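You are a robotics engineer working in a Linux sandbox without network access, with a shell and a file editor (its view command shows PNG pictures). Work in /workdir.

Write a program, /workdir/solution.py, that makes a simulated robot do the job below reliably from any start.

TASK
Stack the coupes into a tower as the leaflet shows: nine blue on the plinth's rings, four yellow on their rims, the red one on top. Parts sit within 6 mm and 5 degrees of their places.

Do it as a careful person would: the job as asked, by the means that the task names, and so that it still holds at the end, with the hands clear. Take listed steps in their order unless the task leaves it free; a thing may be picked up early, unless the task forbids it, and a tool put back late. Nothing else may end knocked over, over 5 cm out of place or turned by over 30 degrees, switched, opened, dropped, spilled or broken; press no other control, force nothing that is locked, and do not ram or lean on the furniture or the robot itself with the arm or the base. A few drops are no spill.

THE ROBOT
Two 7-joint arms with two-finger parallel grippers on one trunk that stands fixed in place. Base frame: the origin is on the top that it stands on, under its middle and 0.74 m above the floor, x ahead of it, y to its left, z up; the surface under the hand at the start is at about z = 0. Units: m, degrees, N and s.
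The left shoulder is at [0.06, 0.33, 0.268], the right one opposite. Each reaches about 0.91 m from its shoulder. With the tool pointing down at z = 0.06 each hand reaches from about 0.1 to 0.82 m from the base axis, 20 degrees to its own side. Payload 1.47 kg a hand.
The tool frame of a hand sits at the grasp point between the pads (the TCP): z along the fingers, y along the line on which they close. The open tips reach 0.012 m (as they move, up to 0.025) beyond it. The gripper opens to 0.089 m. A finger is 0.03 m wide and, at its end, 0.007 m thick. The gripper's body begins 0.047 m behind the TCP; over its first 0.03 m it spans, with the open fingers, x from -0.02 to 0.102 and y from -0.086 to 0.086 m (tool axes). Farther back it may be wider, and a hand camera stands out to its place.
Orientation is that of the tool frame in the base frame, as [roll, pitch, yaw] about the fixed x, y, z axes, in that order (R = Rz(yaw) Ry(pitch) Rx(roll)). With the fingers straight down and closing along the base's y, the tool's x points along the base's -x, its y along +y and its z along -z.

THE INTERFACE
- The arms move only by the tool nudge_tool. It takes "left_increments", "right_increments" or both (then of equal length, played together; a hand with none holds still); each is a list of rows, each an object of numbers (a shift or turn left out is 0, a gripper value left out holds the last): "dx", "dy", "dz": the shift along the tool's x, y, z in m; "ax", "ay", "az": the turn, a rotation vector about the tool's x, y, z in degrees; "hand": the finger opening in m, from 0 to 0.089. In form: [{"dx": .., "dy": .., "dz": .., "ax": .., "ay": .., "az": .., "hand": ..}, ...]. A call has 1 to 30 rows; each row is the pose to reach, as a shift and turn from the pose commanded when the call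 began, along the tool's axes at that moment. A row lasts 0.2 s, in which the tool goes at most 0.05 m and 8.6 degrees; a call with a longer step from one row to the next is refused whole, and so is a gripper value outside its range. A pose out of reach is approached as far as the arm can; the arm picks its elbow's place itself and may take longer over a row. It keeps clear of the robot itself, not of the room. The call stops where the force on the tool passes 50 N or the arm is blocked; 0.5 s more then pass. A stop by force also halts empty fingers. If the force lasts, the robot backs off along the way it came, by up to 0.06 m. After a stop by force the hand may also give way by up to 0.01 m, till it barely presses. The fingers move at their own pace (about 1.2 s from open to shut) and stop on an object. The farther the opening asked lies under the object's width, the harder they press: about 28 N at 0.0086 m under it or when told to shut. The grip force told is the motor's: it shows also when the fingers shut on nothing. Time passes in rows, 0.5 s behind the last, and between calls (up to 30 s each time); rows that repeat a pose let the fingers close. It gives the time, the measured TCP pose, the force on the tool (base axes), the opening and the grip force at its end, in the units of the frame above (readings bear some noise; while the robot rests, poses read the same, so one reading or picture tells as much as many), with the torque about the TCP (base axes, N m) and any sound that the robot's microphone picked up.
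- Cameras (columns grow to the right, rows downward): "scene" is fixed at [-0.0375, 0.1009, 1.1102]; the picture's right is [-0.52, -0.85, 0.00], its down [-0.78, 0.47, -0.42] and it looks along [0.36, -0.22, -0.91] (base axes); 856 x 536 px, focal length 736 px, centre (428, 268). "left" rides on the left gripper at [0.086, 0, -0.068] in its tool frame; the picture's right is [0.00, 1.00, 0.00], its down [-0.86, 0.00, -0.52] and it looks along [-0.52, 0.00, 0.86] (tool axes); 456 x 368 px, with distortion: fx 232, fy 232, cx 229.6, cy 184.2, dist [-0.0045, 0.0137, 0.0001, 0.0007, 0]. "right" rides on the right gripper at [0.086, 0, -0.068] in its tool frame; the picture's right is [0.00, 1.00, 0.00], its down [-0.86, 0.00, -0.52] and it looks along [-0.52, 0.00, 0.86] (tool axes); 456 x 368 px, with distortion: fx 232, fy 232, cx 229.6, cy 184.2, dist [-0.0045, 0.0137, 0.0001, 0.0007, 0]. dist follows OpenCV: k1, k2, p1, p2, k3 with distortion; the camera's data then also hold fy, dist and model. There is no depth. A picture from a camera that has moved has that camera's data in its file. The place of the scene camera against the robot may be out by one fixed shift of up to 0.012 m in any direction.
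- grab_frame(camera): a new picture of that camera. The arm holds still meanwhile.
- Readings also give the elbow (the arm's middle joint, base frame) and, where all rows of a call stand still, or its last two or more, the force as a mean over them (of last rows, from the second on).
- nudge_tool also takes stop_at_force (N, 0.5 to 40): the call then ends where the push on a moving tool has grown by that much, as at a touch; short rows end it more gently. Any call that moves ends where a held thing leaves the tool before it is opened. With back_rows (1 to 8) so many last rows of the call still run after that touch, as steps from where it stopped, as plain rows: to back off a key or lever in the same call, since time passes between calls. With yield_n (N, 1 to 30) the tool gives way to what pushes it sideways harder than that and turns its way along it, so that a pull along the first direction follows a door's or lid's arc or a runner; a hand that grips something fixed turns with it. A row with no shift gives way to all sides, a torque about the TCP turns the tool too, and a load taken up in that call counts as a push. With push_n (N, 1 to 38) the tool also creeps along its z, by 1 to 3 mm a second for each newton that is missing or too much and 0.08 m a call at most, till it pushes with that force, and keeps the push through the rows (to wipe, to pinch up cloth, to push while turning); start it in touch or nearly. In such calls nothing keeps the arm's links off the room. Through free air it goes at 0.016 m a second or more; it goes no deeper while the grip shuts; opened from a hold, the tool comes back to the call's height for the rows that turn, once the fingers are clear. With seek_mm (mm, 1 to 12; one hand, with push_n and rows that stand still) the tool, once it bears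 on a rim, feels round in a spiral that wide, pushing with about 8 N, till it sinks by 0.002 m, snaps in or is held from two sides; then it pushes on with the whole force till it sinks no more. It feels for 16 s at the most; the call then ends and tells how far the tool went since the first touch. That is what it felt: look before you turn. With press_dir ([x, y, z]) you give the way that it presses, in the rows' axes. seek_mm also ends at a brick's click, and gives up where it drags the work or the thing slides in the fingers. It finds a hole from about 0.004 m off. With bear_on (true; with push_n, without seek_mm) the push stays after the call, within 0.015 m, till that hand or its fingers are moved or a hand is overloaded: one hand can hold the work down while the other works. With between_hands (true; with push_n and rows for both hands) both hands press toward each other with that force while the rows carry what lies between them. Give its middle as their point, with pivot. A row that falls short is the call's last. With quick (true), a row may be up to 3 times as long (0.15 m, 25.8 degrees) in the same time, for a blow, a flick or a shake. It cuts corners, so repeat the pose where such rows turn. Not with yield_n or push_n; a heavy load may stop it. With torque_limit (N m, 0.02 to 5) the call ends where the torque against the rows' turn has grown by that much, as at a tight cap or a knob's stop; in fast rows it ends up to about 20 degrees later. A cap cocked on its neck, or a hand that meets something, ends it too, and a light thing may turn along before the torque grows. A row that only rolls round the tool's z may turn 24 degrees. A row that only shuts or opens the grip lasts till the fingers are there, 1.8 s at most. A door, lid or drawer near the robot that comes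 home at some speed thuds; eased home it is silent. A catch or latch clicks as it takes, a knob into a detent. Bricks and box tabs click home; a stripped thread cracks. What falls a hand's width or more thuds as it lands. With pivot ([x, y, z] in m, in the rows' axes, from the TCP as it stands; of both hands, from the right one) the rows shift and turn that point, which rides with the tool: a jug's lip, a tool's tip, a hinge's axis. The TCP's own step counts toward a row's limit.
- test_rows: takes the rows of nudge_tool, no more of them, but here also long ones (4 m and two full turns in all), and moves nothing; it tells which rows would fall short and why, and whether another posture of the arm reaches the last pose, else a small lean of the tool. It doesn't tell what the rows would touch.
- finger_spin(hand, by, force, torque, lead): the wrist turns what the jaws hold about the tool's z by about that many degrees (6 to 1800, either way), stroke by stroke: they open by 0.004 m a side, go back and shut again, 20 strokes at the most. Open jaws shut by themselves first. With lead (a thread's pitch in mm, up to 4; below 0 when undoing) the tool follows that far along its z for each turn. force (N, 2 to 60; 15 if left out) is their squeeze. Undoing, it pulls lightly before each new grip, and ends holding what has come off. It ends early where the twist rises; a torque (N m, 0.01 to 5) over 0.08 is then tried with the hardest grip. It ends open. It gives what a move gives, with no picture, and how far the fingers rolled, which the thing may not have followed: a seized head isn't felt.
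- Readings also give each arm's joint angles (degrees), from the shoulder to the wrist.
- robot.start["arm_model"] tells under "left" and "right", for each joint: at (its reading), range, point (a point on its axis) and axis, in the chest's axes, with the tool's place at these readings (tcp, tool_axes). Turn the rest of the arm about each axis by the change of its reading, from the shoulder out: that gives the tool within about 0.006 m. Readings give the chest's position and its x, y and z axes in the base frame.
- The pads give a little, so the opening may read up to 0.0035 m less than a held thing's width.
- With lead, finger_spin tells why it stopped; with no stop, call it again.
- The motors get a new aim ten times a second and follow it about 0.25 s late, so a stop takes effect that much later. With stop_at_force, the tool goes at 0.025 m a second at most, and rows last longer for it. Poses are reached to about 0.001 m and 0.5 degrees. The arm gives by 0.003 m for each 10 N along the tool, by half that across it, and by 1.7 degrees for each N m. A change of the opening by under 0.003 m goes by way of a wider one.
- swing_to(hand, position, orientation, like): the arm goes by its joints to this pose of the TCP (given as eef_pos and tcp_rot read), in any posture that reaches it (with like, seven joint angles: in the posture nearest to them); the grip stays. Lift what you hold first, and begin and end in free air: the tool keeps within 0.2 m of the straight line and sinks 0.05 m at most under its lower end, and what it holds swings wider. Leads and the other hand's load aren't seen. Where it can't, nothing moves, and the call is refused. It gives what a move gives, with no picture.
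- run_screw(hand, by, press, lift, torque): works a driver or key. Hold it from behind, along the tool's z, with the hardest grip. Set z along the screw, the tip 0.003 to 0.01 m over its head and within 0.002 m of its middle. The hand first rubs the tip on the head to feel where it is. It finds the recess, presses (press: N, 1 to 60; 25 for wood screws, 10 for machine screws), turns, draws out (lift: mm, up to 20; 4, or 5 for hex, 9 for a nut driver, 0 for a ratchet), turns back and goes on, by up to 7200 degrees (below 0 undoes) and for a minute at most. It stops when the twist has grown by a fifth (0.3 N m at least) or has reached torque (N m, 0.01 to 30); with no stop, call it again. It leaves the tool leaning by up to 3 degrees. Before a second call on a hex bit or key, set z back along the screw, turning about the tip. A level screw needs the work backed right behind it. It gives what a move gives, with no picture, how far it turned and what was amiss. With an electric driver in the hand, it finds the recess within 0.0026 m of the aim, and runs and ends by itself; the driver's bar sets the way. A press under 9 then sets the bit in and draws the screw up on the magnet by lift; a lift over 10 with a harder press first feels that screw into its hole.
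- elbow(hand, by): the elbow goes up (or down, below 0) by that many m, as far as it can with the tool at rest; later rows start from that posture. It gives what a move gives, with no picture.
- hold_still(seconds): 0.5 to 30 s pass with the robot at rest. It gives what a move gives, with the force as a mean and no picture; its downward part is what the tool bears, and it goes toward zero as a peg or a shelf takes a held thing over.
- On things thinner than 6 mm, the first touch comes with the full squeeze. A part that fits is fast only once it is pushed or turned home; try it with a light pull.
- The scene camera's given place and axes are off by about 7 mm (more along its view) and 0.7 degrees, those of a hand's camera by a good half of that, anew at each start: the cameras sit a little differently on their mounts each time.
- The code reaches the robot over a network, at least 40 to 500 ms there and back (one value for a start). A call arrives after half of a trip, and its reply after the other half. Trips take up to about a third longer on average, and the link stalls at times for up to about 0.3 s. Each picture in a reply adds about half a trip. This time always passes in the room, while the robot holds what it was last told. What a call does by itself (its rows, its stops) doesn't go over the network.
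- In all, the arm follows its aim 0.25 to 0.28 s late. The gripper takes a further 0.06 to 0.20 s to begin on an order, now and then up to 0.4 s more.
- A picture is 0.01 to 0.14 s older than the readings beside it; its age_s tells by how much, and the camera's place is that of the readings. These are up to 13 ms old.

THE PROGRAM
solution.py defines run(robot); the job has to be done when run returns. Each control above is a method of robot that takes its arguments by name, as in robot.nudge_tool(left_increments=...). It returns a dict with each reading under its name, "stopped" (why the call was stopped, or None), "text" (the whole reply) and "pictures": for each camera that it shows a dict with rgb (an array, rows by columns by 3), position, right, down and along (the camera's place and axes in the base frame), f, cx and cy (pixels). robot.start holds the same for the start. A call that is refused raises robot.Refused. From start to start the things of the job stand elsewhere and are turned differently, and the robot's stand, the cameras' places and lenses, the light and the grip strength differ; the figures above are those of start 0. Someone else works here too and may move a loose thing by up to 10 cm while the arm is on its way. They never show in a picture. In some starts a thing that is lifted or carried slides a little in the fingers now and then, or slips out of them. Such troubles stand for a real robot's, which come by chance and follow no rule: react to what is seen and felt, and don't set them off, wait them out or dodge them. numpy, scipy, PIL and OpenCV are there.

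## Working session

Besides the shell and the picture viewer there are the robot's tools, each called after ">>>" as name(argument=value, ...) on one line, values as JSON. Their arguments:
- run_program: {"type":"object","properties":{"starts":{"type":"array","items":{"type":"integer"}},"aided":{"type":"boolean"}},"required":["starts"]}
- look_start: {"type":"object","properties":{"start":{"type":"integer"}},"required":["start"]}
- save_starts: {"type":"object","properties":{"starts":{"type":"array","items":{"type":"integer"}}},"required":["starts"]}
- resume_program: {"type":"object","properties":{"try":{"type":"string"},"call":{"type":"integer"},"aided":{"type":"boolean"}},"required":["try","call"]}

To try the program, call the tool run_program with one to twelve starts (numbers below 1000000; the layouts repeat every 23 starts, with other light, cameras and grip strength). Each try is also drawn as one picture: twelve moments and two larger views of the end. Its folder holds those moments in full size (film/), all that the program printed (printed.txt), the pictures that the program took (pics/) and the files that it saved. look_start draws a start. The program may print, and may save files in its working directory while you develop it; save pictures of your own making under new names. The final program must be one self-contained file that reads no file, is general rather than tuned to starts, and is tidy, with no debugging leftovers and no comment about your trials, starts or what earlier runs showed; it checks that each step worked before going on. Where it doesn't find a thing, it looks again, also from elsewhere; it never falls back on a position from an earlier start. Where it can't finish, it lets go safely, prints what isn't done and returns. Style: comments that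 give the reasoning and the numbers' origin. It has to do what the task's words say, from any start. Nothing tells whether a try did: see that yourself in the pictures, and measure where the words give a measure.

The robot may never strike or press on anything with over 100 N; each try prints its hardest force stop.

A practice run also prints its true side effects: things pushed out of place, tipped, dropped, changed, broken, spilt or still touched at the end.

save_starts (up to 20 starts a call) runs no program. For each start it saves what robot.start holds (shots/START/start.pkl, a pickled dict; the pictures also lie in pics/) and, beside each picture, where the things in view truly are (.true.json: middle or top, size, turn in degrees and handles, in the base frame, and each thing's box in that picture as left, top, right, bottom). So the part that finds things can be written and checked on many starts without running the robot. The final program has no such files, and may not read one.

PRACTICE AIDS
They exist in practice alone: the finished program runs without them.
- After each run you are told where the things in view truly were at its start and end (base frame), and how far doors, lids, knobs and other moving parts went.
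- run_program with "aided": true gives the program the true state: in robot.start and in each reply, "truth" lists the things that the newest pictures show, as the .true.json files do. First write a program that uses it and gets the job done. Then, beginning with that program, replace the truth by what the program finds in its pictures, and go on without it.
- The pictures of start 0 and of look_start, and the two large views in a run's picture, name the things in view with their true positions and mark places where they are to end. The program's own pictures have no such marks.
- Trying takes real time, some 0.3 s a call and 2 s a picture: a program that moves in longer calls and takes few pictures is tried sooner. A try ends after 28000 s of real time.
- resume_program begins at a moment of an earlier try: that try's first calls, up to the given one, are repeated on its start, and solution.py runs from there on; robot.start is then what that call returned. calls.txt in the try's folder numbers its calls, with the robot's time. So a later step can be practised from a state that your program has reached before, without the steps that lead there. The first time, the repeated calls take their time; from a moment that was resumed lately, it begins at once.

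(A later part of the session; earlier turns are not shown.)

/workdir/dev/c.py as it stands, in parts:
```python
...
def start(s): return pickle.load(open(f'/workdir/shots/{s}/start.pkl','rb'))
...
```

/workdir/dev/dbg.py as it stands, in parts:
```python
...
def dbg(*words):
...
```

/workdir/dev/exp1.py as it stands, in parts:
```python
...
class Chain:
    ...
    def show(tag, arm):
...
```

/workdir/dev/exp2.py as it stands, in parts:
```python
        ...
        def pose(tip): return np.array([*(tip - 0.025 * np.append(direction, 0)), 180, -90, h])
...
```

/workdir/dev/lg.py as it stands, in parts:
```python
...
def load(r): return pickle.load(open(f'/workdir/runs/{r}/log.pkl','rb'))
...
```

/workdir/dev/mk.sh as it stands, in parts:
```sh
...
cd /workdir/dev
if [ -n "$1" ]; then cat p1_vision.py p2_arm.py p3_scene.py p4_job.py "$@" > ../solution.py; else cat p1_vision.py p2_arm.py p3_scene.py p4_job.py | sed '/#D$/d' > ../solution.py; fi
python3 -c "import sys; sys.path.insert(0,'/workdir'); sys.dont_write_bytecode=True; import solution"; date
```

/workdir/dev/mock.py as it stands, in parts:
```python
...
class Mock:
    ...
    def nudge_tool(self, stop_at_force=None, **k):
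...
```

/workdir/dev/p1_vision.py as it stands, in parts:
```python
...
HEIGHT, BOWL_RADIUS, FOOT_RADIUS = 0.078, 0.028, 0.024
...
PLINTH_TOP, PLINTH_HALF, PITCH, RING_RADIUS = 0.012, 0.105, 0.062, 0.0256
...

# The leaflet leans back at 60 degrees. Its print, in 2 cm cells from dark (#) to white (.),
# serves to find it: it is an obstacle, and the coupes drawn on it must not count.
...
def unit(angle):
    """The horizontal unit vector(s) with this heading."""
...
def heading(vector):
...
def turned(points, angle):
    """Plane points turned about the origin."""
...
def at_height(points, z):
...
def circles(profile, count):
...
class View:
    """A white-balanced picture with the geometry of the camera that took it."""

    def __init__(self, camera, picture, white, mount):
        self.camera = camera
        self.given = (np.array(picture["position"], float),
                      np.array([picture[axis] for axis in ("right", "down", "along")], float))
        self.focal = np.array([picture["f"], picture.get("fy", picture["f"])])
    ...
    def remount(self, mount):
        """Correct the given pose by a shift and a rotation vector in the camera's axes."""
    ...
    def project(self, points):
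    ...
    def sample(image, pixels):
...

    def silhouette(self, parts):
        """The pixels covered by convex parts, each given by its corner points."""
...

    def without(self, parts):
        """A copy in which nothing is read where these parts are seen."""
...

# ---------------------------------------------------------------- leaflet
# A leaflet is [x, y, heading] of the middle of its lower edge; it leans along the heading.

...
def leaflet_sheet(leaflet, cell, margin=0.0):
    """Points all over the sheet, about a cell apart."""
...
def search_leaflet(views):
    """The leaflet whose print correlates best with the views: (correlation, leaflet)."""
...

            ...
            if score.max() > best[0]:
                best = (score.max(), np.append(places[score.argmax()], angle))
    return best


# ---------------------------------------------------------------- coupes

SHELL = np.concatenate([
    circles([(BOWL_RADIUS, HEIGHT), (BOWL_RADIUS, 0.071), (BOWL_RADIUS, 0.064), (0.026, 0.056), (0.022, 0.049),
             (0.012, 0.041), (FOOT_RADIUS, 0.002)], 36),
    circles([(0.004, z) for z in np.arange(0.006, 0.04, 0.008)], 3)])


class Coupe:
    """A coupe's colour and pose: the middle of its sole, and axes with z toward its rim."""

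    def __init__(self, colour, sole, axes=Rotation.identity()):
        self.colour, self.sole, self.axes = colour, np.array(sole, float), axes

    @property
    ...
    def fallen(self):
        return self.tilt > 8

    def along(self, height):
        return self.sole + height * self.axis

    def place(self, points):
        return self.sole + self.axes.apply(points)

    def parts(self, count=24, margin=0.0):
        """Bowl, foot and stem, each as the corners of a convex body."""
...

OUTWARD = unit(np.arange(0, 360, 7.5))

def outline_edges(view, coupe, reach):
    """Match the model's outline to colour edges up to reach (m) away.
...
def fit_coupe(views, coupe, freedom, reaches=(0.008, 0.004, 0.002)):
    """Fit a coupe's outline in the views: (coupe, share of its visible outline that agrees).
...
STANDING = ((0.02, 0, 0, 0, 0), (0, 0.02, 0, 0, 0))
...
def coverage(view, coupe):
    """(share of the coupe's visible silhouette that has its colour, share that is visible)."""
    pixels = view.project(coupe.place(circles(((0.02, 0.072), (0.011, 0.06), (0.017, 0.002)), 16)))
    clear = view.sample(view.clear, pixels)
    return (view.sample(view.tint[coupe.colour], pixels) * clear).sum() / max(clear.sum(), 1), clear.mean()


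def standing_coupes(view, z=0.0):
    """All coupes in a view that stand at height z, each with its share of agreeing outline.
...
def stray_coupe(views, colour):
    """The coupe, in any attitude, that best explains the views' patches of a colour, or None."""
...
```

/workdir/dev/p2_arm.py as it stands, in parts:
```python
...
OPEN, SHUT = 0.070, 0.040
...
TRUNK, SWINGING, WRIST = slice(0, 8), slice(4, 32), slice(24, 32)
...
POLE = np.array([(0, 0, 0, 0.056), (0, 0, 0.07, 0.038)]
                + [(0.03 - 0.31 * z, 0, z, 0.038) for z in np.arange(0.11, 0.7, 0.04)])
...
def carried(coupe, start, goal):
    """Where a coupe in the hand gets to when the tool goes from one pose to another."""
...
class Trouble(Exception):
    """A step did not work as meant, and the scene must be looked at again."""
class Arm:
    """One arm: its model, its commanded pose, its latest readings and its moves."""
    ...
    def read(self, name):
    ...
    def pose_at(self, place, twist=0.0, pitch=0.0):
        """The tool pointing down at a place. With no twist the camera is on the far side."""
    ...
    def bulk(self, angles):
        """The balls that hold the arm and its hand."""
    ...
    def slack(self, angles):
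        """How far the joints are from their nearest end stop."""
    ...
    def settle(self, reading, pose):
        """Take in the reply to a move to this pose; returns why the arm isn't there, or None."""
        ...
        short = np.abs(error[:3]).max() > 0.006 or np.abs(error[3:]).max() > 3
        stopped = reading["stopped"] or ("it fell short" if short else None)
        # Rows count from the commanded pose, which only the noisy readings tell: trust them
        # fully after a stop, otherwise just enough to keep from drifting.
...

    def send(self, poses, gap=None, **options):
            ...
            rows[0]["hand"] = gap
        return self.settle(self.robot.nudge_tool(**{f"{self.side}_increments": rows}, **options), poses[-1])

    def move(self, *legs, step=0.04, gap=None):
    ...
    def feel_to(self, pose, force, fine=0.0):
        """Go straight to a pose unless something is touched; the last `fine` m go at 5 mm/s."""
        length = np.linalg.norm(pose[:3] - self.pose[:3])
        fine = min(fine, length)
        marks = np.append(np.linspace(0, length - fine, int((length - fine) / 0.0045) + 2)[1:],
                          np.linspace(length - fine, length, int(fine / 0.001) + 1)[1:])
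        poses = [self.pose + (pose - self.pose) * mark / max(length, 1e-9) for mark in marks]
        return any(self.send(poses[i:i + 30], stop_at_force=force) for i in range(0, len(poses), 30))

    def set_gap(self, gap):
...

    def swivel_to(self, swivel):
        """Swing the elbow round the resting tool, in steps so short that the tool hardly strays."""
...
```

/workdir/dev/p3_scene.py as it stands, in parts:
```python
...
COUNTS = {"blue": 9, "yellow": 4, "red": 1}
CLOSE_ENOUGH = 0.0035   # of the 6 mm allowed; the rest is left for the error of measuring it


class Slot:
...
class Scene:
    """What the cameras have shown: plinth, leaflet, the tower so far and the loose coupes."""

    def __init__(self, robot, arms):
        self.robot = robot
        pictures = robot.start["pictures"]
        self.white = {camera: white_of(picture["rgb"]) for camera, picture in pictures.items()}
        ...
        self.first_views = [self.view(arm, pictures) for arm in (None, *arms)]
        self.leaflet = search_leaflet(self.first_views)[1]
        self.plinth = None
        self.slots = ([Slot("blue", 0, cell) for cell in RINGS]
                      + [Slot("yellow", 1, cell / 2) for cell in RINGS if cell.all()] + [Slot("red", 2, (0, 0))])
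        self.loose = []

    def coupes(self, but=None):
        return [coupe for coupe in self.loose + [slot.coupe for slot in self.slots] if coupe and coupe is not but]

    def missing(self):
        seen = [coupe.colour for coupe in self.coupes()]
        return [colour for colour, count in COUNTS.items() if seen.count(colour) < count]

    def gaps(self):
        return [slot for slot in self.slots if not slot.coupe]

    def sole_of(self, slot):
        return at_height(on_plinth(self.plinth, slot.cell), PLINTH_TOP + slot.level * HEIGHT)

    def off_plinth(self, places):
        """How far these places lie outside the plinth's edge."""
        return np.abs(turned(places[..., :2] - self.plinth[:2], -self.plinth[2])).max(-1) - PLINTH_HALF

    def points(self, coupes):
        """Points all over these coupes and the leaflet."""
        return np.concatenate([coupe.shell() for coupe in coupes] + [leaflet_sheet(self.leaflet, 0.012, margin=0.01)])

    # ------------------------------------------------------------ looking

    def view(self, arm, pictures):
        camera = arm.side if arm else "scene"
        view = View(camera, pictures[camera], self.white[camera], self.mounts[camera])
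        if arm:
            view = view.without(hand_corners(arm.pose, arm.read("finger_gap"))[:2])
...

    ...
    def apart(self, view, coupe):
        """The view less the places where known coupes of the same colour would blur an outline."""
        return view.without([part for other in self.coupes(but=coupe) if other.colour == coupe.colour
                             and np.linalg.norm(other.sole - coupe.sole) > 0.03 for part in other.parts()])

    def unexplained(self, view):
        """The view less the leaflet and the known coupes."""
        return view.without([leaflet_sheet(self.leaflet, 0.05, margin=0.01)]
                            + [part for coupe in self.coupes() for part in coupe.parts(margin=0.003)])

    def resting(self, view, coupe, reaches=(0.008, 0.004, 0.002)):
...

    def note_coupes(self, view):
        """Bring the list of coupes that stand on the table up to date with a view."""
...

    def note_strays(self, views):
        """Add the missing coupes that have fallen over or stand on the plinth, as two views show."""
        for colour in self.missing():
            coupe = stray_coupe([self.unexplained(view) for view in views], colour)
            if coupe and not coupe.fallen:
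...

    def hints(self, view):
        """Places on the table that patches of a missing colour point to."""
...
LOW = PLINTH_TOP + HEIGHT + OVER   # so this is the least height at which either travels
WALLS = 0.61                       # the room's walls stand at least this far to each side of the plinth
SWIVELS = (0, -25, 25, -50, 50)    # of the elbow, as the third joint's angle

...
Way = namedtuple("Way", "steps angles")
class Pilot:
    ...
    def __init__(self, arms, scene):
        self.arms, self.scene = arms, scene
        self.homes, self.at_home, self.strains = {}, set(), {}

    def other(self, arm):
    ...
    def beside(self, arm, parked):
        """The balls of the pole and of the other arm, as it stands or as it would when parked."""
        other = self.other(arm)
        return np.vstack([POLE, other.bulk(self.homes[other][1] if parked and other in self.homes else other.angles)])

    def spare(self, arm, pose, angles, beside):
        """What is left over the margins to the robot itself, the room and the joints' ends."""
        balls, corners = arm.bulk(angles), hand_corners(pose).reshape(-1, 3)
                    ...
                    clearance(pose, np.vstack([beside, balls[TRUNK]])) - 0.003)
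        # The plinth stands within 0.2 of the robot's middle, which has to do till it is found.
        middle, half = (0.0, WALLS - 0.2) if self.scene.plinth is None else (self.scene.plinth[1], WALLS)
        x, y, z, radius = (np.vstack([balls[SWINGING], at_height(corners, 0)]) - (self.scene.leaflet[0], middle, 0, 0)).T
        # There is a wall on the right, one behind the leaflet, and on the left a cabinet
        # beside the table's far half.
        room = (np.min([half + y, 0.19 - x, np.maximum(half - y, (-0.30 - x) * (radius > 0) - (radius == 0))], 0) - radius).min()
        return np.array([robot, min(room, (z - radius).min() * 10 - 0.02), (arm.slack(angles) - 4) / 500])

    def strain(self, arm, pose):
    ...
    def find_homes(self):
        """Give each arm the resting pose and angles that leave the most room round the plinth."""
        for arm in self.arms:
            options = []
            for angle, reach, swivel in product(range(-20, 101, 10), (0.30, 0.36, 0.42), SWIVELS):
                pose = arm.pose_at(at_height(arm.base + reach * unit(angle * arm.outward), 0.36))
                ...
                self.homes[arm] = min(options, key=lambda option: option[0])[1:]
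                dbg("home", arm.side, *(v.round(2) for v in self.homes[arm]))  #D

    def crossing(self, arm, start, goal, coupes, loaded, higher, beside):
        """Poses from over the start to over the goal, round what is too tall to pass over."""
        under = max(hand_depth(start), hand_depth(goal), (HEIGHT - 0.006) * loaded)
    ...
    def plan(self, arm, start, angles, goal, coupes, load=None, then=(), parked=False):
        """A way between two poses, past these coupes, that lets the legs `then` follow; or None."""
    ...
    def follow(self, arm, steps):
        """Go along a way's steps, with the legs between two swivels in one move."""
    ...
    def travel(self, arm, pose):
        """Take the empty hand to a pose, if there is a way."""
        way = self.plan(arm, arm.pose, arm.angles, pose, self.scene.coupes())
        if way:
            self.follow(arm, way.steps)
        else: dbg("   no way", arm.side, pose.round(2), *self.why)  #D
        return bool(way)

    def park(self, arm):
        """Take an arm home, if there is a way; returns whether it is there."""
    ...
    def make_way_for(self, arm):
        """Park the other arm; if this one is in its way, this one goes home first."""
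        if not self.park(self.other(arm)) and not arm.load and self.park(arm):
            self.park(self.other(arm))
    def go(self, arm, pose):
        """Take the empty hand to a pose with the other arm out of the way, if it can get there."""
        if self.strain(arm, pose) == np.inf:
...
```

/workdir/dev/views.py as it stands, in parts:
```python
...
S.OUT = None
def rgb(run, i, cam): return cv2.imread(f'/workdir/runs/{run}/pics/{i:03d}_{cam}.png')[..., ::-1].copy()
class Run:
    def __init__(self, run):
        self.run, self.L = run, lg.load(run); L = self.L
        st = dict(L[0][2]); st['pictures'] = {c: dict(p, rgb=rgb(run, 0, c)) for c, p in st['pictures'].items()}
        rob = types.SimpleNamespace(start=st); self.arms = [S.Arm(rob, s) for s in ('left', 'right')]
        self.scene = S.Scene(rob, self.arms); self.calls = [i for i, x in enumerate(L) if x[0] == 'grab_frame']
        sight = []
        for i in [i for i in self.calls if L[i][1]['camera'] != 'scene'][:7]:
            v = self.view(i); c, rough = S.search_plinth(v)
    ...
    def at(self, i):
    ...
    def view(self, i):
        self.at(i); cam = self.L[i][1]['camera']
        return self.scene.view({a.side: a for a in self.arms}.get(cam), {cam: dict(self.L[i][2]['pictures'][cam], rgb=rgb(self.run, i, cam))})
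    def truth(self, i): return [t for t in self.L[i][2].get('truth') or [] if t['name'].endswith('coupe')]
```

```bash
cd /workdir/dev; python3 - <<'E'
s=open('views.py').read()
s=s.replace("""def rgb(run, i, cam): return cv2.imread(f'/workdir/runs/{run}/pics/{i:03d}_{cam}.png')[..., ::-1].copy()
""","""def files(run): return sorted(glob.glob(f'/workdir/runs/{run}/pics/*.png'), key=lambda f: int(os.path.basename(f).split('_')[0]))[3:]
def rgb(run, i, cam): return cv2.imread(f'/workdir/runs/{run}/pics/000_{cam}.png' if i is None else files(run)[i])[..., ::-1].copy()
""").replace("rgb(run, 0, c)","rgb(run, None, c)").replace("rgb(self.run, i, cam)","rgb(self.run, self.calls.index(i), cam)")
s=s.replace("        sight = []\n","        assert len(files(run)) == len(self.calls), (len(files(run)), len(self.calls))\n        sight = []\n")
open('views.py','w').write(s)
E
python3 /tmp/t_insp.py 116 120 121 & python3 /tmp/t_insp.py 123 126 135; wait
```

```text
116 b31:0.91 3.2|0.91 3.2 b16:0.50 1.3|0.50 1.3 b58:0.96 1.5|0.96 1.5 b15:0.47 1.7|0.47 1.7 b0:0.00 0.0|0.00 7.0 b48:0.76 0.8|0.76 0.8 b57:0.93 2.0|0.93 2.0 b47:0.71 1.6|0.70 1.6 b93:0.85 0.5|0.86 0.5 y38:0.97 1.7|0.97 1.7 y72:0.87 1.4|0.87 1.4 y74:0.84 2.1|0.84 2.1 y106:0.94 1.1|0.94 1.1 r172:0.82 1.8|0.82 1.8
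120 b57:0.72 1.4|0.72 1.4 b16:0.47 1.2|0.47 1.2 b29:0.81 1.2|0.81 1.2 b47:0.74 1.0|0.74 1.0 b0:0.00 0.0|0.00 7.0 b9:0.00 0.0|0.00 7.0 b85:0.91 0.7|0.91 0.7 b32:0.82 0.7|0.82 0.7 b47:0.81 0.8|0.81 0.8 y63:0.94 1.0|0.92 1.0 y49:0.85 0.3|0.85 0.3 y101:0.94 1.1|0.94 1.1 y66:0.94 0.4|0.94 0.4 r167:0.89 0.3|0.89 0.3
121 b56:0.93 1.1|0.93 1.1 b17:0.57 2.5|0.50 2.4 b31:0.97 3.6|0.97 3.6 b51:0.80 1.2|0.80 1.2 b0:0.00 0.0|0.00 7.0 b15:0.43 3.0|0.00 7.0 b94:0.92 1.4|0.92 1.4 b48:0.78 0.7|0.78 0.7 b55:0.96 1.8|0.96 1.8 y68:0.94 0.9|0.94 0.9 y38:0.97 1.2|0.97 1.2 y108:0.96 1.0|0.96 1.0 y70:0.96 1.4|0.96 1.4 r172:0.99 1.3|0.99 1.3
123 b31:0.91 2.8|0.91 2.8 b15:0.50 1.7|0.50 1.7 b55:0.89 1.3|0.89 1.3 b16:0.47 1.8|0.47 1.8 b0:0.00 0.0|0.00 7.0 b47:0.62 1.2|0.62 1.2 b59:0.91 1.5|0.91 1.5 b53:0.81 1.0|0.79 1.0 b94:0.87 0.7|0.87 0.7 y39:0.97 1.0|0.97 1.0 y73:0.88 0.6|0.88 0.6 y71:0.93 1.2|0.93 1.2 y106:0.95 0.7|0.95 0.7 r171:0.97 1.4|0.97 1.4
126 b30:0.90 0.1|0.90 0.1 b13:0.00 0.0|0.33 1.4 b56:0.93 0.4|0.93 0.4 b16:0.43 1.6|0.43 1.5 b0:0.00 0.0|0.00 7.0 b44:0.80 1.1|0.80 1.1 b60:0.72 1.5|0.72 1.5 b52:0.80 1.8|0.80 1.8 b90:0.88 1.3|0.88 1.3 y43:0.72 0.8|0.72 0.9 y68:0.87 0.9|0.87 0.9 y68:0.75 1.4|0.75 1.4 y108:0.86 1.1|0.86 1.1 r173:0.87 0.6|0.87 0.6
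135 b56:0.98 1.8|0.98 1.8 b17:0.53 2.5|0.50 2.5 b33:0.97 2.5|0.97 2.5 b50:0.84 1.2|0.82 1.2 b0:0.00 0.0|0.00 7.0 b15:0.47 1.3|0.00 7.0 b97:0.88 0.6|0.88 0.6 b48:0.81 1.3|0.83 1.3 b57:1.00 1.5|1.00 1.5 y70:0.94 0.6|0.94 0.6 y40:0.98 1.1|0.98 1.1 y106:0.97 1.4|0.97 1.4 y72:0.88 0.4|0.88 0.4 r171:0.98 0.8|0.98 0.8
```

```bash
cd /workdir/dev; cp -r /workdir/dev/p?_*.py /workdir/dev/v2/ ; mkdir -p v3; cp p?_*.py mock.py v3/; cat > /tmp/t_edge2.py <<'E'
import sys, types
sys.dont_write_bytecode=True
sys.path.insert(0,'/workdir/dev'); sys.path.insert(0,'/workdir')
import numpy as np, cv2, c as C, solution as S
from scipy import ndimage
CEN=[-.2,-.19,0,-.1,0,.1,.1,0,-.15,0,-.05,-.15,-.2,-.05,-.09,0,-.04,0,.1,-.1,.1,-.15,0]
def sees(v,points):
    rays=points.reshape(-1,3)-v.position; b=v.screens[:,:3]-v.position; r=v.screens[:,3]+0.015
    keep=np.linalg.norm(b,axis=1)>r; b,r=b[keep],r[keep]
    L2=(rays**2).sum(1)[:,None]; d=rays@b.T; t=np.clip(d/L2,0,1)
    hid=((b**2).sum(1)-2*t*d+t*t*L2<r*r).any(1).reshape(points.shape[:-1])
    return (v.sample(v.clear,v.project(points))>0.99)&~hid
def search_table(views,near):
    middles=near+np.arange(-0.1,0.1,0.004); xs=np.arange(-0.08,0.68,0.008)
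    steps,seen=0,0
    for v in views:
        for side in (1,-1):
            inner,outer=(S.at_height(np.stack(np.meshgrid(xs,middles+side*(0.63+o)),-1),0) for o in (-0.012,0.012))
            ok=sees(v,inner)&sees(v,outer)
            a,b=(np.log(v.sample(v.grey,v.project(p))+0.05) for p in (inner,outer))
            steps=steps+(np.clip(np.abs(a-b)/0.15,0,1)*ok).sum(1); seen=seen+ok.sum(1)
    score=ndimage.uniform_filter1d(steps/(seen+20),3)
    i=score.argmax(); far=np.abs(middles-middles[i])>0.035
    return score[i],middles[i],score[far].max(),seen[i]
for n in range(int(sys.argv[1]),63,2):
    st=C.start(n); rob=types.SimpleNamespace(start=st); arms=[S.Arm(rob,s) for s in('left','right')]
    sc=S.Scene(rob,arms)
    for v in sc.first_views: v.screens=np.vstack([S.POLE]+[a.bulk(a.angles) for a in arms])
    s,m,second,k=search_table(sc.first_views,sc.leaflet[1])
    print(n,n%23,'score %.2f second %.2f seen %d err %.3f  (leaflet %.3f)'%(s,second,k,m-CEN[n%23],sc.leaflet[1]-CEN[n%23]),flush=True)
E
(python3 /tmp/t_edge2.py 0 > /tmp/e0.txt & python3 /tmp/t_edge2.py 1 > /tmp/e1.txt; wait); cat /tmp/e0.txt /tmp/e1.txt | sort -k2,2n -k1,1n | awk '{printf "%s L%s %s/%s n%s e%s l%s | ", $1,$2,$4,$6,$8,$10,$12; if (NR%3==0) print ""}'
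```

```text
0 L0 0.42/0.23 n14 e0.000 l0.020) | 23 L0 0.59/0.29 n33 e-0.012 l0.008) | 46 L0 0.71/0.23 n54 e-0.004 l0.012) | 
1 L1 0.80/0.38 n167 e-0.006 l-0.018) | 24 L1 0.87/0.61 n176 e-0.002 l-0.022) | 47 L1 0.70/0.49 n111 e0.010 l-0.022) | 
2 L2 0.22/0.16 n30 e-0.044 l0.048) | 25 L2 0.69/0.31 n51 e-0.016 l0.044) | 48 L2 0.77/0.46 n67 e0.000 l0.052) | 
3 L3 0.67/0.40 n81 e-0.028 l0.012) | 26 L3 0.76/0.34 n84 e0.000 l0.028) | 49 L3 0.80/0.43 n81 e0.004 l0.020) | 
4 L4 0.86/0.32 n121 e0.008 l-0.020) | 27 L4 0.38/0.35 n49 e0.024 l-0.020) | 50 L4 0.54/0.39 n86 e-0.068 l-0.028) | 
5 L5 0.73/0.37 n54 e-0.004 l0.000) | 28 L5 0.70/0.43 n47 e0.004 l0.000) | 51 L5 0.75/0.33 n60 e0.008 l-0.008) | 
6 L6 0.71/0.26 n50 e0.004 l0.000) | 29 L6 0.75/0.53 n61 e-0.008 l0.000) | 52 L6 0.75/0.49 n59 e0.004 l0.000) | 
7 L7 0.71/0.51 n58 e0.016 l0.000) | 30 L7 0.57/0.34 n27 e0.008 l0.000) | 53 L7 0.78/0.37 n97 e-0.004 l-0.008) | 
8 L8 0.86/0.40 n152 e0.006 l-0.030) | 31 L8 0.67/0.33 n41 e0.002 l-0.030) | 54 L8 0.74/0.36 n57 e-0.006 l-0.030) | 
9 L9 0.71/0.54 n48 e0.008 l-0.008) | 32 L9 0.26/0.20 n7 e0.000 l-0.008) | 55 L9 0.77/0.36 n67 e0.012 l0.000) | 
10 L10 0.79/0.45 n84 e0.010 l-0.030) | 33 L10 0.85/0.23 n110 e0.006 l-0.030) | 56 L10 0.67/0.47 n43 e-0.002 l-0.030) | 
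11 L11 0.86/0.39 n144 e-0.006 l-0.002) | 34 L11 0.84/0.31 n108 e-0.002 l-0.002) | 57 L11 0.76/0.50 n117 e0.014 l0.002) | 
12 L12 0.68/0.33 n43 e0.008 l0.020) | 35 L12 0.81/0.33 n83 e-0.004 l0.016) | 58 L12 0.74/0.41 n59 e0.008 l0.008) | 
13 L13 0.72/0.47 n95 e-0.002 l0.038) | 36 L13 0.75/0.53 n64 e-0.002 l0.038) | 59 L13 0.72/0.54 n52 e-0.014 l0.038) | 
14 L14 0.40/0.31 n14 e-0.010 l0.002) | 37 L14 0.81/0.27 n84 e0.002 l0.010) | 60 L14 0.56/0.53 n26 e-0.026 l0.002) | 
15 L15 0.70/0.52 n52 e0.000 l0.052) | 38 L15 0.73/0.52 n58 e0.008 l0.060) | 61 L15 0.52/0.45 n69 e-0.044 l0.052) | 
16 L16 0.76/0.54 n91 e0.008 l0.008) | 39 L16 0.81/0.51 n86 e0.016 l0.020) | 62 L16 0.64/0.24 n35 e-0.012 l0.008) | 
17 L17 0.79/0.59 n79 e-0.004 l0.008) | 40 L17 0.77/0.50 n68 e0.008 l0.012) | 18 L18 0.66/0.41 n40 e-0.008 l0.020) | 
41 L18 0.52/0.50 n108 e-0.004 l0.020) | 19 L19 0.74/0.58 n58 e0.000 l-0.052) | 42 L19 0.78/0.54 n73 e0.012 l-0.048) | 
20 L20 0.68/0.56 n54 e-0.012 l0.000) | 43 L20 0.63/0.46 n41 e0.000 l0.000) | 21 L21 0.80/0.51 n79 e0.002 l-0.022) | 
44 L21 0.88/0.29 n151 e0.006 l-0.030) | 22 L22 0.51/0.26 n23 e0.008 l0.048) | 45 L22 0.73/0.54 n119 e0.004 l0.040) | 
```

```bash
cd /workdir/dev; sed -i 's/np.clip(np.abs(a-b)\/0.15,0,1)/np.clip((a-b)\/0.15,0,1)/' /tmp/t_edge2.py; (python3 /tmp/t_edge2.py 0 > /tmp/e0.txt & python3 /tmp/t_edge2.py 1 > /tmp/e1.txt; wait); cat /tmp/e0.txt /tmp/e1.txt | awk '$4<0.62 || $10>0.017 || $10<-0.017' | sort -k4,4n
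sed '/^for n in range/,$d' /tmp/t_edge2.py > /tmp/t_edge3.py; cat >> /tmp/t_edge3.py <<'E'
from views import *
for n in sys.argv[1:]:
    R=Run('014_start'+n); sc=R.scene; V=[]
    R.at(0)
    for v in sc.first_views: v.remount(sc.mounts[v.camera]); v.screens=np.vstack([S.POLE]+[a.bulk(a.angles) for a in R.arms]); V.append(v)
    for i in R.calls[:7]:
        v=R.view(i); v.screens=np.vstack([S.POLE]+[a.bulk(a.angles) for a in R.arms]); V.append(v)
    s,m,second,k=search_table(V,sc.leaflet[1])
    print(n,int(n)%23,'score %.2f second %.2f seen %d err %.3f'%(s,second,k,m-CEN[int(n)%23]),flush=True)
E
python3 /tmp/t_edge3.py 115 116 120 121 123 126 & python3 /tmp/t_edge3.py 127 128 133 134 135 136; wait
```

```text
2 2 score 0.15 second 0.14 seen 31 err 0.144  (leaflet 0.048)
27 4 score 0.26 second 0.22 seen 49 err 0.024  (leaflet -0.020)
32 9 score 0.26 second 0.12 seen 7 err 0.000  (leaflet -0.008)
14 14 score 0.40 second 0.17 seen 14 err -0.010  (leaflet 0.002)
0 0 score 0.42 second 0.23 seen 14 err 0.000  (leaflet 0.020)
61 15 score 0.44 second 0.36 seen 71 err -0.048  (leaflet 0.052)
22 22 score 0.51 second 0.14 seen 23 err 0.008  (leaflet 0.048)
41 18 score 0.52 second 0.46 seen 108 err -0.004  (leaflet 0.020)
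50 4 score 0.52 second 0.30 seen 85 err -0.064  (leaflet -0.028)
39 16 score 0.53 second 0.36 seen 86 err 0.016  (leaflet 0.020)
60 14 score 0.53 second 0.14 seen 33 err -0.014  (leaflet 0.002)
30 7 score 0.57 second 0.13 seen 27 err 0.008  (leaflet 0.000)
23 0 score 0.58 second 0.19 seen 36 err -0.004  (leaflet 0.008)
3 3 score 0.59 second 0.34 seen 81 err -0.024  (leaflet 0.012)
127 12 score 0.59 second 0.20 seen 30 err 0.008
115 0 score 0.93 second 0.15 seen 250 err 0.004
128 13 score 0.89 second 0.14 seen 170 err 0.002
116 1 score 0.86 second 0.26 seen 122 err -0.014
133 18 score 0.74 second 0.34 seen 88 err -0.008
120 5 score 0.69 second 0.14 seen 43 err -0.004
134 19 score 0.88 second 0.28 seen 152 err -0.004
121 6 score 0.79 second 0.16 seen 76 err -0.004
135 20 score 0.84 second 0.23 seen 103 err 0.000
123 8 score 0.80 second 0.20 seen 87 err 0.006
136 21 score 0.90 second 0.21 seen 178 err -0.002
126 11 score 0.92 second 0.12 seen 646 err 0.006
```

```bash
cd /workdir/dev; grep TROUBLE ../runs/014_start127/printed.txt | cut -c1-150; tail -5 ../runs/014_start127/printed.txt | cut -c1-200; cat cmp.py | head -40; python3 - <<'E'
import lg
L=lg.load('014_start127'); print(len(L), [i for i,x in enumerate(L) if x[2].get('stopped')])
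E
```

```text
    arm.move(*legs, step=0.04 if arm.load else 0.048, gap=None if arm.load else OPEN)
    ~~~~~~~~^^^^^^^^^^^^^^^^^^^^^^^^^^^^^^^^^^^^^^^^^^^^^^^^^^^^^^^^^^^^^^^^^^^^^^^^^
  File "solution.py", line 822, in move
    raise Trouble(f"the {self.side} arm stopped: {stopped}")
<run_path>.Trouble: the left arm stopped: stopped in row 8 (left hand): the arm was blocked (forearm on something outside); the commanded pose is now the measured one
import sys, types, glob, os
sys.dont_write_bytecode=True
sys.path.insert(0,'/workdir/dev'); sys.path.insert(0,'/workdir')
import numpy as np, lg, solution as S
from scipy.spatial.transform import Rotation as Rot
def goals(p0, rows):
    R0=S.axes_of(p0); out=[]; last=p0
    for r in rows:
        e=(R0*Rot.from_rotvec([r.get(k,0) for k in('ax','ay','az')],degrees=True)).as_euler('xyz',degrees=True)
        last=np.append(p0[:3]+R0.apply([r.get(k,0) for k in('dx','dy','dz')]),last[3:]+S.wrap(e-last[3:])); out.append(last)
    return out
def replay(r, verbose=None, lim=0.02):
    L=lg.load(r); rob=types.SimpleNamespace(start=L[0][2]); arms={s:S.Arm(rob,s) for s in('left','right')}; prev=L[0][2]; errs=[]
    for i,(n,k,rep) in enumerate(L):
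        if n=='nudge_tool' and 'stop_at_force' not in k and 'refused' not in rep:
            s='left' if 'left_increments' in k else 'right'; a=arms[s]
            p0=np.r_[prev[s+'_eef_pos'],prev[s+'_tcp_rot']]; q=q0=np.array(prev[s+'_joint angles']); m=9
            for g in goals(p0,k[s+'_increments']):
                q=a.solve(g,q)
                if q is None: break
                b=a.bulk(q); o=arms['left' if s=='right' else 'right']; bs=np.vstack([S.POLE,o.bulk(np.array(prev[o.side+'_joint angles']))])
                sp=min(S.between(b[S.SWINGING],bs),S.between(b[S.WRIST],b[S.TRUNK]),S.clearance(g,np.vstack([bs,b[S.TRUNK]]))); m=min(m,sp)
                if i==verbose: print(g.round(3),q.round(),round(sp,3), (b[:32,1]+b[:32,3]).max().round(3))
            real=np.array(rep[s+'_joint angles'])
            e=9 if q is None else np.linalg.norm(a.bulk(q)[:,:3]-a.bulk(real)[:,:3],axis=1).max(); errs.append(e)
            if e>lim and 'left the tool' not in (rep['stopped'] or ''): print(r,i,s,'err %.3f'%e,'minself %.3f'%m,'from',q0.round(),'model',None if q is None else q.round(),'real',real.round(),(rep['stopped'] or '')[:40])
        if 'left_joint angles' in rep: prev=rep
    return errs
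if __name__=='__main__':
    if len(sys.argv)>2 and sys.argv[2].isdigit(): replay(sys.argv[1],int(sys.argv[2]))
    else:
        e=np.concatenate([replay(os.path.basename(d)) for p in sys.argv[1:] for d in sorted(glob.glob('/workdir/runs/'+p+'*'))]); print(len(e),np.percentile(e,[50,90,99]).round(3))
19 [18]
```

```bash
cd /workdir/dev; python3 cmp.py 014_start127 18 | cut -c1-200; python3 lg.py 014_start127 12 18 | cut -c1-160
```

```text
[   0.321   -0.239    0.29  -179.906    0.002   30.559] [ 36.  43.  55.  60. -34.  92. 112.] 0.05 0.395
[   0.32    -0.193    0.29  -179.905    0.011   23.889] [ 22.  34.  61.  77. -29.  86. 105.] 0.05 0.395
[   0.32    -0.147    0.29  -179.904    0.02    17.589] [  8.  26.  68.  90. -24.  81.  95.] 0.05 0.395
[   0.32    -0.101    0.29  -179.905    0.028   11.639] [-10.  17.  78. 100. -17.  77.  83.] 0.05 0.395
[   0.32    -0.055    0.29  -179.907    0.035    6.115] [-57.   7. 116. 110.  -6.  73.  67.] 0.05 0.405
[   0.32    -0.008    0.29  -179.91     0.042    1.118] [-59.  22. 121. 117. -20.  76.  70.] 0.05 0.466
[   0.32     0.036    0.297 -179.912    0.047   -3.064] [-64.  32. 127. 121. -26.  80.  69.] 0.05 0.514
[   0.32     0.069    0.328 -179.914    0.049   -5.767] [-68.  38. 132. 120. -27.  88.  66.] 0.05 0.543
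[   0.32     0.103    0.359 -179.916    0.052   -7.998] [-71.  43. 136. 118. -28.  95.  63.] 0.05 0.568
[   0.321    0.149    0.36  -179.917    0.053  -10.062] [-75.  50. 139. 121. -31.  99.  60.] 0.05 0.605
[   0.331    0.194    0.36  -179.918    0.052  -10.437] [-79.  55. 140. 122. -33. 103.  56.] 0.05 0.636
[   0.345    0.238    0.36  -179.917    0.05   -10.176] [-83.  60. 139. 122. -36. 107.  52.] 0.05 0.661
[   0.352    0.267    0.36  -179.917    0.048   -9.954] [-85.  62. 139. 122. -38. 109.  49.] 0.05 0.676
[   0.355    0.278    0.36  -179.917    0.048   -9.867] [-86.  63. 139. 122. -39. 110.  48.] 0.05 0.681
014_start127 18 left err 0.309 minself 0.050 from [ 44.  48.  51.  48. -36.  96. 114.] model [-86.  63. 139. 122. -39. 110.  48.] real [-52.  23. 117. 115. -22.  76.  73.] stopped in row 8 (left hand)
12 grab_frame left 
13 test_rows  every row is in reach
14 nudge_tool left 4 t 20.2 [ 0.323 -0.262  0.29 ] [180.   0.  34.] [70. 40. -7. 50.  5. 90. 98.] gap 0.0698 F [-0.2, 1.2, -0.9] 
15 swing_to left 0 t 21.6 [ 0.323 -0.262  0.29 ] [180.   0.  34.] [ 56.  41.  20.  49. -13.  91. 105.] gap 0.0698 F [0.5, 0.3, -0.5] 
16 swing_to left 0 t 23.1 [ 0.323 -0.262  0.29 ] [-180.    0.   34.] [ 44.  48.  51.  48. -36.  96. 114.] gap 0.0698 F [0.0, -0.3, 0.1] 
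17 test_rows  every row is in reach
18 nudge_tool left 14 t 25.5 [ 0.319 -0.019  0.289] [-180.   -1.    2.] [-52.  23. 117. 115. -22.  76.  73.] gap 0.0698 F [0.2, -0.1, 1.0] stopped in row 8 (lef
```

```bash
cd /workdir/dev; cat > ed.py <<'E'
def edit(path, *pairs):
    s = open(path).read()
    for old, new in zip(pairs[::2], pairs[1::2]):
        assert s.count(old) == 1, (s.count(old), old)
        s = s.replace(old, new)
    open(path, 'w').write(s)
E
python3 - <<'E'
from ed import edit
edit('p1_vision.py',
'''# The leaflet leans back at 60 degrees.''',
'''# The table's half width. The leaflet stands within 0.06 of its middle.
TABLE_HALF = 0.63

# The leaflet leans back at 60 degrees.''',
'''    """A white-balanced picture with the geometry of the camera that took it."""

    def __init__(self, camera, picture, white, mount):
        self.camera = camera
''',
'''    """A white-balanced picture, its camera's geometry, and the robot as balls (x, y, z, radius)."""

    def __init__(self, camera, picture, white, mount, robot):
        self.camera, self.robot = camera, robot
''',
'''    def silhouette(self, parts):''',
'''    def shows(self, points):
        """Which points are in the picture, not masked and not behind the robot."""
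        rays, balls, radii = points - self.position, self.robot[:, :3] - self.position, self.robot[:, 3] + 0.015
        outside = np.linalg.norm(balls, axis=1) > radii
        lengths, dots = (rays ** 2).sum(-1, keepdims=True), rays @ balls.T
        nearest = np.clip(dots / lengths, 0, 1)
        hidden = (balls ** 2).sum(1) - 2 * nearest * dots + nearest ** 2 * lengths < radii ** 2
        return (self.sample(self.clear, self.project(points)) > 0.99) & ~(hidden & outside).any(-1)

    def silhouette(self, parts):''',
'''# ---------------------------------------------------------------- leaflet
''',
'''# ---------------------------------------------------------------- table and leaflet
''',
'''            best = (score.max(), np.append(places[score.argmax()], angle))
    return best

''',
'''            best = (score.max(), np.append(places[score.argmax()], angle))
    return best


def search_table(views, near):
    """The y of the table's middle, by the darker ground beyond both edges: (score, y)."""
    middles = near + np.arange(-0.072, 0.074, 0.004)
    steps, count = 0.0, 0
    for view, side in product(views, (1, -1)):
        strips = [at_height(np.stack(np.meshgrid(np.arange(-0.08, 0.68, 0.008), middles + side * (TABLE_HALF + out)), -1), 0)
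                  for out in (-0.012, 0.012)]
        inner, outer = (np.log(view.sample(view.grey, view.project(strip)) + 0.05) for strip in strips)
        shown = view.shows(strips[0]) & view.shows(strips[1])
        steps, count = steps + (np.clip((inner - outer) / 0.15, 0, 1) * shown).sum(1), count + shown.sum(1)
    score = ndimage.uniform_filter1d(steps / (count + 20), 3)
    return score.max(), middles[score.argmax()]

''',
'''        return self.tilt > 8

''',
'''        return self.tilt > 8

    @property
    def lying(self):
        """Neither on its foot nor on its rim."""
        return 8 < self.tilt < 172

''',
'''    pixels = view.project(coupe.place(circles(((0.02, 0.072), (0.011, 0.06), (0.017, 0.002)), 16)))
    clear = view.sample(view.clear, pixels)
    return (view.sample(view.tint[coupe.colour], pixels) * clear).sum() / max(clear.sum(), 1), clear.mean()
''',
'''    points = coupe.place(circles(((0.02, 0.072), (0.011, 0.06), (0.017, 0.002)), 16))
    shown = view.shows(points)
    return view.sample(view.tint[coupe.colour], view.project(points[shown])).sum() / max(shown.sum(), 1), shown.mean()
''')
edit('p2_arm.py',
'''        stopped = reading["stopped"] or ("it fell short" if short else None)
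''',
'''        stopped = reading["stopped"] or ("it fell short" if short else None)
''',
'''        return self.settle(self.robot.nudge_tool(**{f"{self.side}_increments": rows}, **options), poses[-1])
''',
'''        stopped = self.settle(self.robot.nudge_tool(**{f"{self.side}_increments": rows}, **options), poses[-1])
        if self.load and not self.holding:
            raise Trouble(f"the {self.load.colour} coupe slipped out")
        return stopped
''',
'''        length = np.linalg.norm(pose[:3] - self.pose[:3])
        fine = min(fine, length)
        marks = np.append(np.linspace(0, length - fine, int((length - fine) / 0.0045) + 2)[1:],
                          np.linspace(length - fine, length, int(fine / 0.001) + 1)[1:])
        poses = [self.pose + (pose - self.pose) * mark / max(length, 1e-9) for mark in marks]
''',
'''        # A row goes 4.5 mm, about as far as a guarded move gets in its time, or turns 4.5 degrees.
        length = max(np.linalg.norm(pose[:3] - self.pose[:3]), np.abs(pose[3:] - self.pose[3:]).sum() / 1000, 1e-9)
        fine = min(fine, length)
        marks = np.append(np.linspace(0, length - fine, int((length - fine) / 0.0045) + 2)[1:],
                          np.linspace(length - fine, length, int(fine / 0.001) + 1)[1:])
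        poses = [self.pose + (pose - self.pose) * mark / length for mark in marks]
''',
'''    def swivel_to(self, swivel):''',
'''    def let_go(self):
        self.load = None
        self.set_gap(OPEN)

    def swivel_to(self, swivel):''')
E
```

```text
(no output)
```

```bash
cd /workdir/dev; python3 - <<'E'
from ed import edit
edit('p3_scene.py',
'''CLOSE_ENOUGH = 0.0035   # of the 6 mm allowed; the rest is left for the error of measuring it
''',
'''CLOSE_ENOUGH = 0.0035   # of the 6 mm allowed; the rest is left for the error of measuring it
WALL = 0.62             # the walls stand 0.64 or more to each side of the table's middle
''',
'''    """What the cameras have shown: plinth, leaflet, the tower so far and the loose coupes."""

    def __init__(self, robot, arms):
        self.robot = robot
''',
'''    """What the cameras have shown: walls, leaflet, plinth, the tower so far and the loose coupes."""

    def __init__(self, robot, arms):
        self.robot, self.arms = robot, arms
''',
'''        self.leaflet = search_leaflet(self.first_views)[1]
        self.plinth = None
''',
'''        self.leaflet = self.walls = self.plinth = None
        self.note_room(self.first_views)
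''',
'''        self.loose = []

    def coupes(self, but=None):
        return [coupe for coupe in self.loose + [slot.coupe for slot in self.slots] if coupe and coupe is not but]

    def missing(self):
        seen = [coupe.colour for coupe in self.coupes()]
        return [colour for colour, count in COUNTS.items() if seen.count(colour) < count]
''',
'''        self.loose = []
        self.leads = []   # places where a coupe went missing, the latest first

    def tower(self):
        return [slot.coupe for slot in self.slots if slot.coupe]

    def held(self):
        return [arm.held for arm in self.arms if arm.load]

    def coupes(self, but=None):
        """The coupes that rest somewhere."""
        return [coupe for coupe in self.loose + self.tower() if coupe is not but]

    def missing(self):
        """The colour of each coupe whose place isn't known."""
        known = [coupe.colour for coupe in self.coupes() + self.held()]
        return [colour for colour, count in COUNTS.items() for _ in range(count - known.count(colour))]

    def lose(self, coupe):
        self.loose = [other for other in self.loose if other is not coupe]
        self.leads.insert(0, coupe.along(HEIGHT / 2)[:2])

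    def vacate(self, slot):
        """Count a slot's coupe as loose, and so all those on higher levels, which must come off first."""
        for other in self.slots:
            if other.coupe and (other is slot or other.level > slot.level):
                self.loose.append(other.coupe)
                other.coupe = None
''',
'''        view = View(camera, pictures[camera], self.white[camera], self.mounts[camera])
''',
'''        view = View(camera, pictures[camera], self.white[camera], self.mounts[camera],
                    np.vstack([POLE, *(each.bulk(each.angles) for each in self.arms)]))
''',
'''        return view.without([part for other in self.coupes(but=coupe) if other.colour == coupe.colour
                             and np.linalg.norm(other.sole - coupe.sole) > 0.03 for part in other.parts()])
''',
'''        return view.without(bodies(other for other in self.coupes(but=coupe)
                                   if other.colour == coupe.colour and np.linalg.norm(other.sole - coupe.sole) > 0.03))
''',
'''        return view.without([leaflet_sheet(self.leaflet, 0.05, margin=0.01)]
                            + [part for coupe in self.coupes() for part in coupe.parts(margin=0.003)])
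''',
'''        return view.without([leaflet_sheet(self.leaflet, 0.05, margin=0.01)] + bodies(self.coupes() + self.held(), margin=0.003))
''')
s=open('p3_scene.py').read()
a=s.index('    def note_coupes(self, view):'); b=s.index('    def hints(self, view):')
s=s[:a]+'''    def note_room(self, views):
        """Find the leaflet, and the y of the right and the left wall."""
        self.leaflet = search_leaflet(views)[1]
        score, middle = search_table(views, self.leaflet[1])
        # A score over 0.6 puts the middle within 0.02. Under it, keep off the walls by either guess.
        guesses = [middle] if score > 0.6 else [middle, self.leaflet[1]]
        self.walls = np.array([max(guesses) - WALL, min(guesses) + WALL])
        dbg("room: leaflet", self.leaflet.round(3), "walls", self.walls.round(3), round(score, 2))  #D

    def note_coupes(self, view):
        """Bring the list of loose coupes up to date with a view, which tells of those on the table."""
        view = view.without(bodies(self.tower() + self.held()))
        for coupe in list(self.loose):
            coloured, shown = coverage(view.without(bodies(other for other in self.loose if other is not coupe)), coupe)
            if shown > 0.7 and coloured < 0.2:
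                dbg("  gone", coupe.colour, coupe.sole.round(3), view.camera)  #D
                self.lose(coupe)
        for coupe, share in standing_coupes(view):
            behind = turned(coupe.sole[:2] - self.leaflet[:2], -self.leaflet[2])
            if share < 0.55 or self.off_plinth(coupe.sole) < 0 or (behind[0] > -0.02 and abs(behind[1]) < 0.22):
                continue
            known = [other for other in self.loose if np.linalg.norm(other.along(0.04) - coupe.along(0.04)) < 0.045]
            # The scene camera is the coarser one, so it only tells of a clear change.
            if known and (known[0].fallen or (view.camera == "scene" and np.linalg.norm(known[0].sole - coupe.sole) < 0.012)):
                continue
            if not known or np.linalg.norm(known[0].sole - coupe.sole) > 0.008: dbg("  new" if not known else "  shifted", coupe.colour, coupe.sole.round(3), view.camera, round(share, 2))  #D
            self.loose = [other for other in self.loose if other not in known] + [coupe]

    def note_strays(self, views):
        """Add missing coupes that have fallen over or stand on the plinth, as two views or more show."""
        for colour in dict.fromkeys(self.missing()):
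            coupe = stray_coupe([self.unexplained(view) for view in views], colour)
            if coupe and not coupe.lying:
                # It stands flat on one of the levels, unless it is stuck in a bowl.
                low = coupe.along(HEIGHT / 2)[2] - HEIGHT / 2
                levels = [0.0] if self.off_plinth(coupe.sole) > 0.01 else PLINTH_TOP + HEIGHT * np.arange(3)
                low = next((z for z in levels if abs(z - low) < 0.012), low)
                coupe = Coupe(colour, at_height(coupe.along(0.06)[:2], low + HEIGHT * coupe.fallen),
                              Rotation.from_euler("x", np.pi * coupe.fallen))
            if coupe:
                dbg("  stray", colour, coupe.along(0.039).round(4), round(coupe.tilt), round(heading(coupe.axis)))  #D
                self.loose.append(coupe)

    def note_tower(self, views):
        """Take the coupes that are no longer in their slots off the books; returns whether all were."""
        upset = {}
        for slot in self.slots:
            if coupe := slot.coupe:
                in_front = [bodies(other for other in self.coupes(but=coupe) if np.linalg.norm(other.along(0.05) - view.position)
                                   < np.linalg.norm(coupe.along(0.05) - view.position)) for view in views]
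                bare = [self.apart(view, coupe).without(parts) for view, parts in zip(views, in_front)]
                # With under 40 outline points in view it is hidden, like the middle one below.
                if sum(outline_edges(view, coupe, 0.004)[4] for view in bare) >= 40:
                    seen, share = fit_coupe(bare, coupe, STANDING, reaches=(0.012, 0.008, 0.004, 0.002))
                    dbg("  tower", slot, round(share, 2), ((seen.sole - coupe.sole) * 1000).round(1), ((seen.sole - self.sole_of(slot)) * 1000).round(1))  #D
                    # These views are good to 2 or 3 mm, the close one after letting go to 1 mm.
                    if share < 0.25 or (np.linalg.norm(seen.sole - coupe.sole) > 0.004
                                        and np.linalg.norm(seen.sole - self.sole_of(slot)) > 0.0055):
                        upset[slot] = (seen, share)
        for slot, (seen, share) in sorted(upset.items(), key=lambda item: -item[0].level):
            print(f"The {slot} is out of place.")
            slot.coupe = seen
            self.vacate(slot)
            if share < 0.5:
                self.lose(seen)
        return not upset

'''+s[b:]
open('p3_scene.py','w').write(s)
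edit('p3_scene.py',
'''        for colour in self.missing():
            patches''','''        for colour in dict.fromkeys(self.missing()):
            patches''',
'''WALLS = 0.61                       # the room's walls stand at least this far to each side of the plinth
''','',
'''        self.homes, self.at_home, self.strains = {}, set(), {}
''','''        self.homes, self.at_home, self.strains = {}, set(), {}
''',
'''        other = self.other(arm)
        return np.vstack([POLE, other.bulk(self.homes[other][1] if parked and other in self.homes else other.angles)])
''',
'''        other = self.other(arm)
        angles = self.homes[other][1] if parked and other in self.homes.keys() - self.at_home else other.angles
        # A way that is planned ahead gets a little extra, so that it still holds when it is gone.
        return np.vstack([POLE, other.bulk(angles)]) + (0, 0, 0, 0.002 * parked)
''',
'''        # The plinth stands within 0.2 of the robot's middle, which has to do till it is found.
        middle, half = (0.0, WALLS - 0.2) if self.scene.plinth is None else (self.scene.plinth[1], WALLS)
        x, y, z, radius = (np.vstack([balls[SWINGING], at_height(corners, 0)]) - (self.scene.leaflet[0], middle, 0, 0)).T
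        # There is a wall on the right, one behind the leaflet, and on the left a cabinet
        # beside the table's far half.
        room = (np.min([half + y, 0.19 - x, np.maximum(half - y, (-0.30 - x) * (radius > 0) - (radius == 0))], 0) - radius).min()
        return np.array([robot, min(room, (z - radius).min() * 10 - 0.02), (arm.slack(angles) - 4) / 500])
''',
'''        x, y, z, radius = (np.vstack([balls[SWINGING], at_height(corners, 0)]) - (self.scene.leaflet[0], 0, 0, 0)).T
        # There is a wall on the right, one behind the leaflet, and on the left a cabinet
        # beside the table's far half.
        right, left = self.scene.walls
        room = (np.min([y - right, 0.19 - x, np.maximum(left - y, (-0.33 - x) * (radius > 0) - (radius == 0))], 0) - radius).min()
        # With the third joint past 72 degrees the elbow is about to flip over to the outside.
        joints = min(arm.slack(angles) - 4, 72 - abs(angles[2]))
        return np.array([robot, min(room, (z - radius).min() * 10 - 0.02), joints / 500])
''',
'''        for arm in self.arms:
            options = []
''','''        self.strains.clear()
        for arm in self.arms:
            options = []
''',
'''                dbg("home", arm.side, *(v.round(2) for v in self.homes[arm]))  #D
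''','''                dbg("home", arm.side, *(v.round(2) for v in self.homes[arm]))  #D
                if np.linalg.norm(self.homes[arm][0][:3] - arm.pose[:3]) > 0.01:
                    self.at_home.discard(arm)
''',
'''        """Take the empty hand to a pose, if there is a way."""
        way = self.plan(arm, arm.pose, arm.angles, pose, self.scene.coupes())
        if way:
            self.follow(arm, way.steps)
        else: dbg("   no way", arm.side, pose.round(2), *self.why)  #D
        return bool(way)
''',
'''        """Take the hand to a pose, directly or by way of a stop in front of its arm; returns whether it got there."""
        coupes = self.scene.coupes()
        stops = [arm.pose_at(at_height(arm.base + 0.38 * unit(angle * arm.outward), 0.34)) for angle in (-20, -55, 15)]
        for goals in [[pose]] + [[stop, pose] for stop in stops]:
            way, start = Way([], arm.angles), arm.pose
            for goal in goals:
                part = self.plan(arm, start, way.angles, goal, coupes, arm.load and carried(arm.held, arm.pose, start))
                if not part:
                    dbg("   no way", arm.side, len(goals), goal.round(2), *self.why)  #D
                    break
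                way, start = Way(way.steps + part.steps, part.angles), goal
            else:
                self.follow(arm, way.steps)
                return True
        return False
''',
'''        if not self.park(self.other(arm)) and not arm.load and self.park(arm):''',
'''        if not self.park(self.other(arm)) and self.park(arm):''',
'''        """Take the empty hand to a pose with''','''        """Take the hand to a pose with''')
edit('p1_vision.py',
'''OUTWARD = unit(''','''def bodies(coupes, margin=0.0):
    """The convex parts of all these coupes."""
    return [part for coupe in coupes for part in coupe.parts(margin=margin)]


OUTWARD = unit(''')
E
```

```text
(no output)
```

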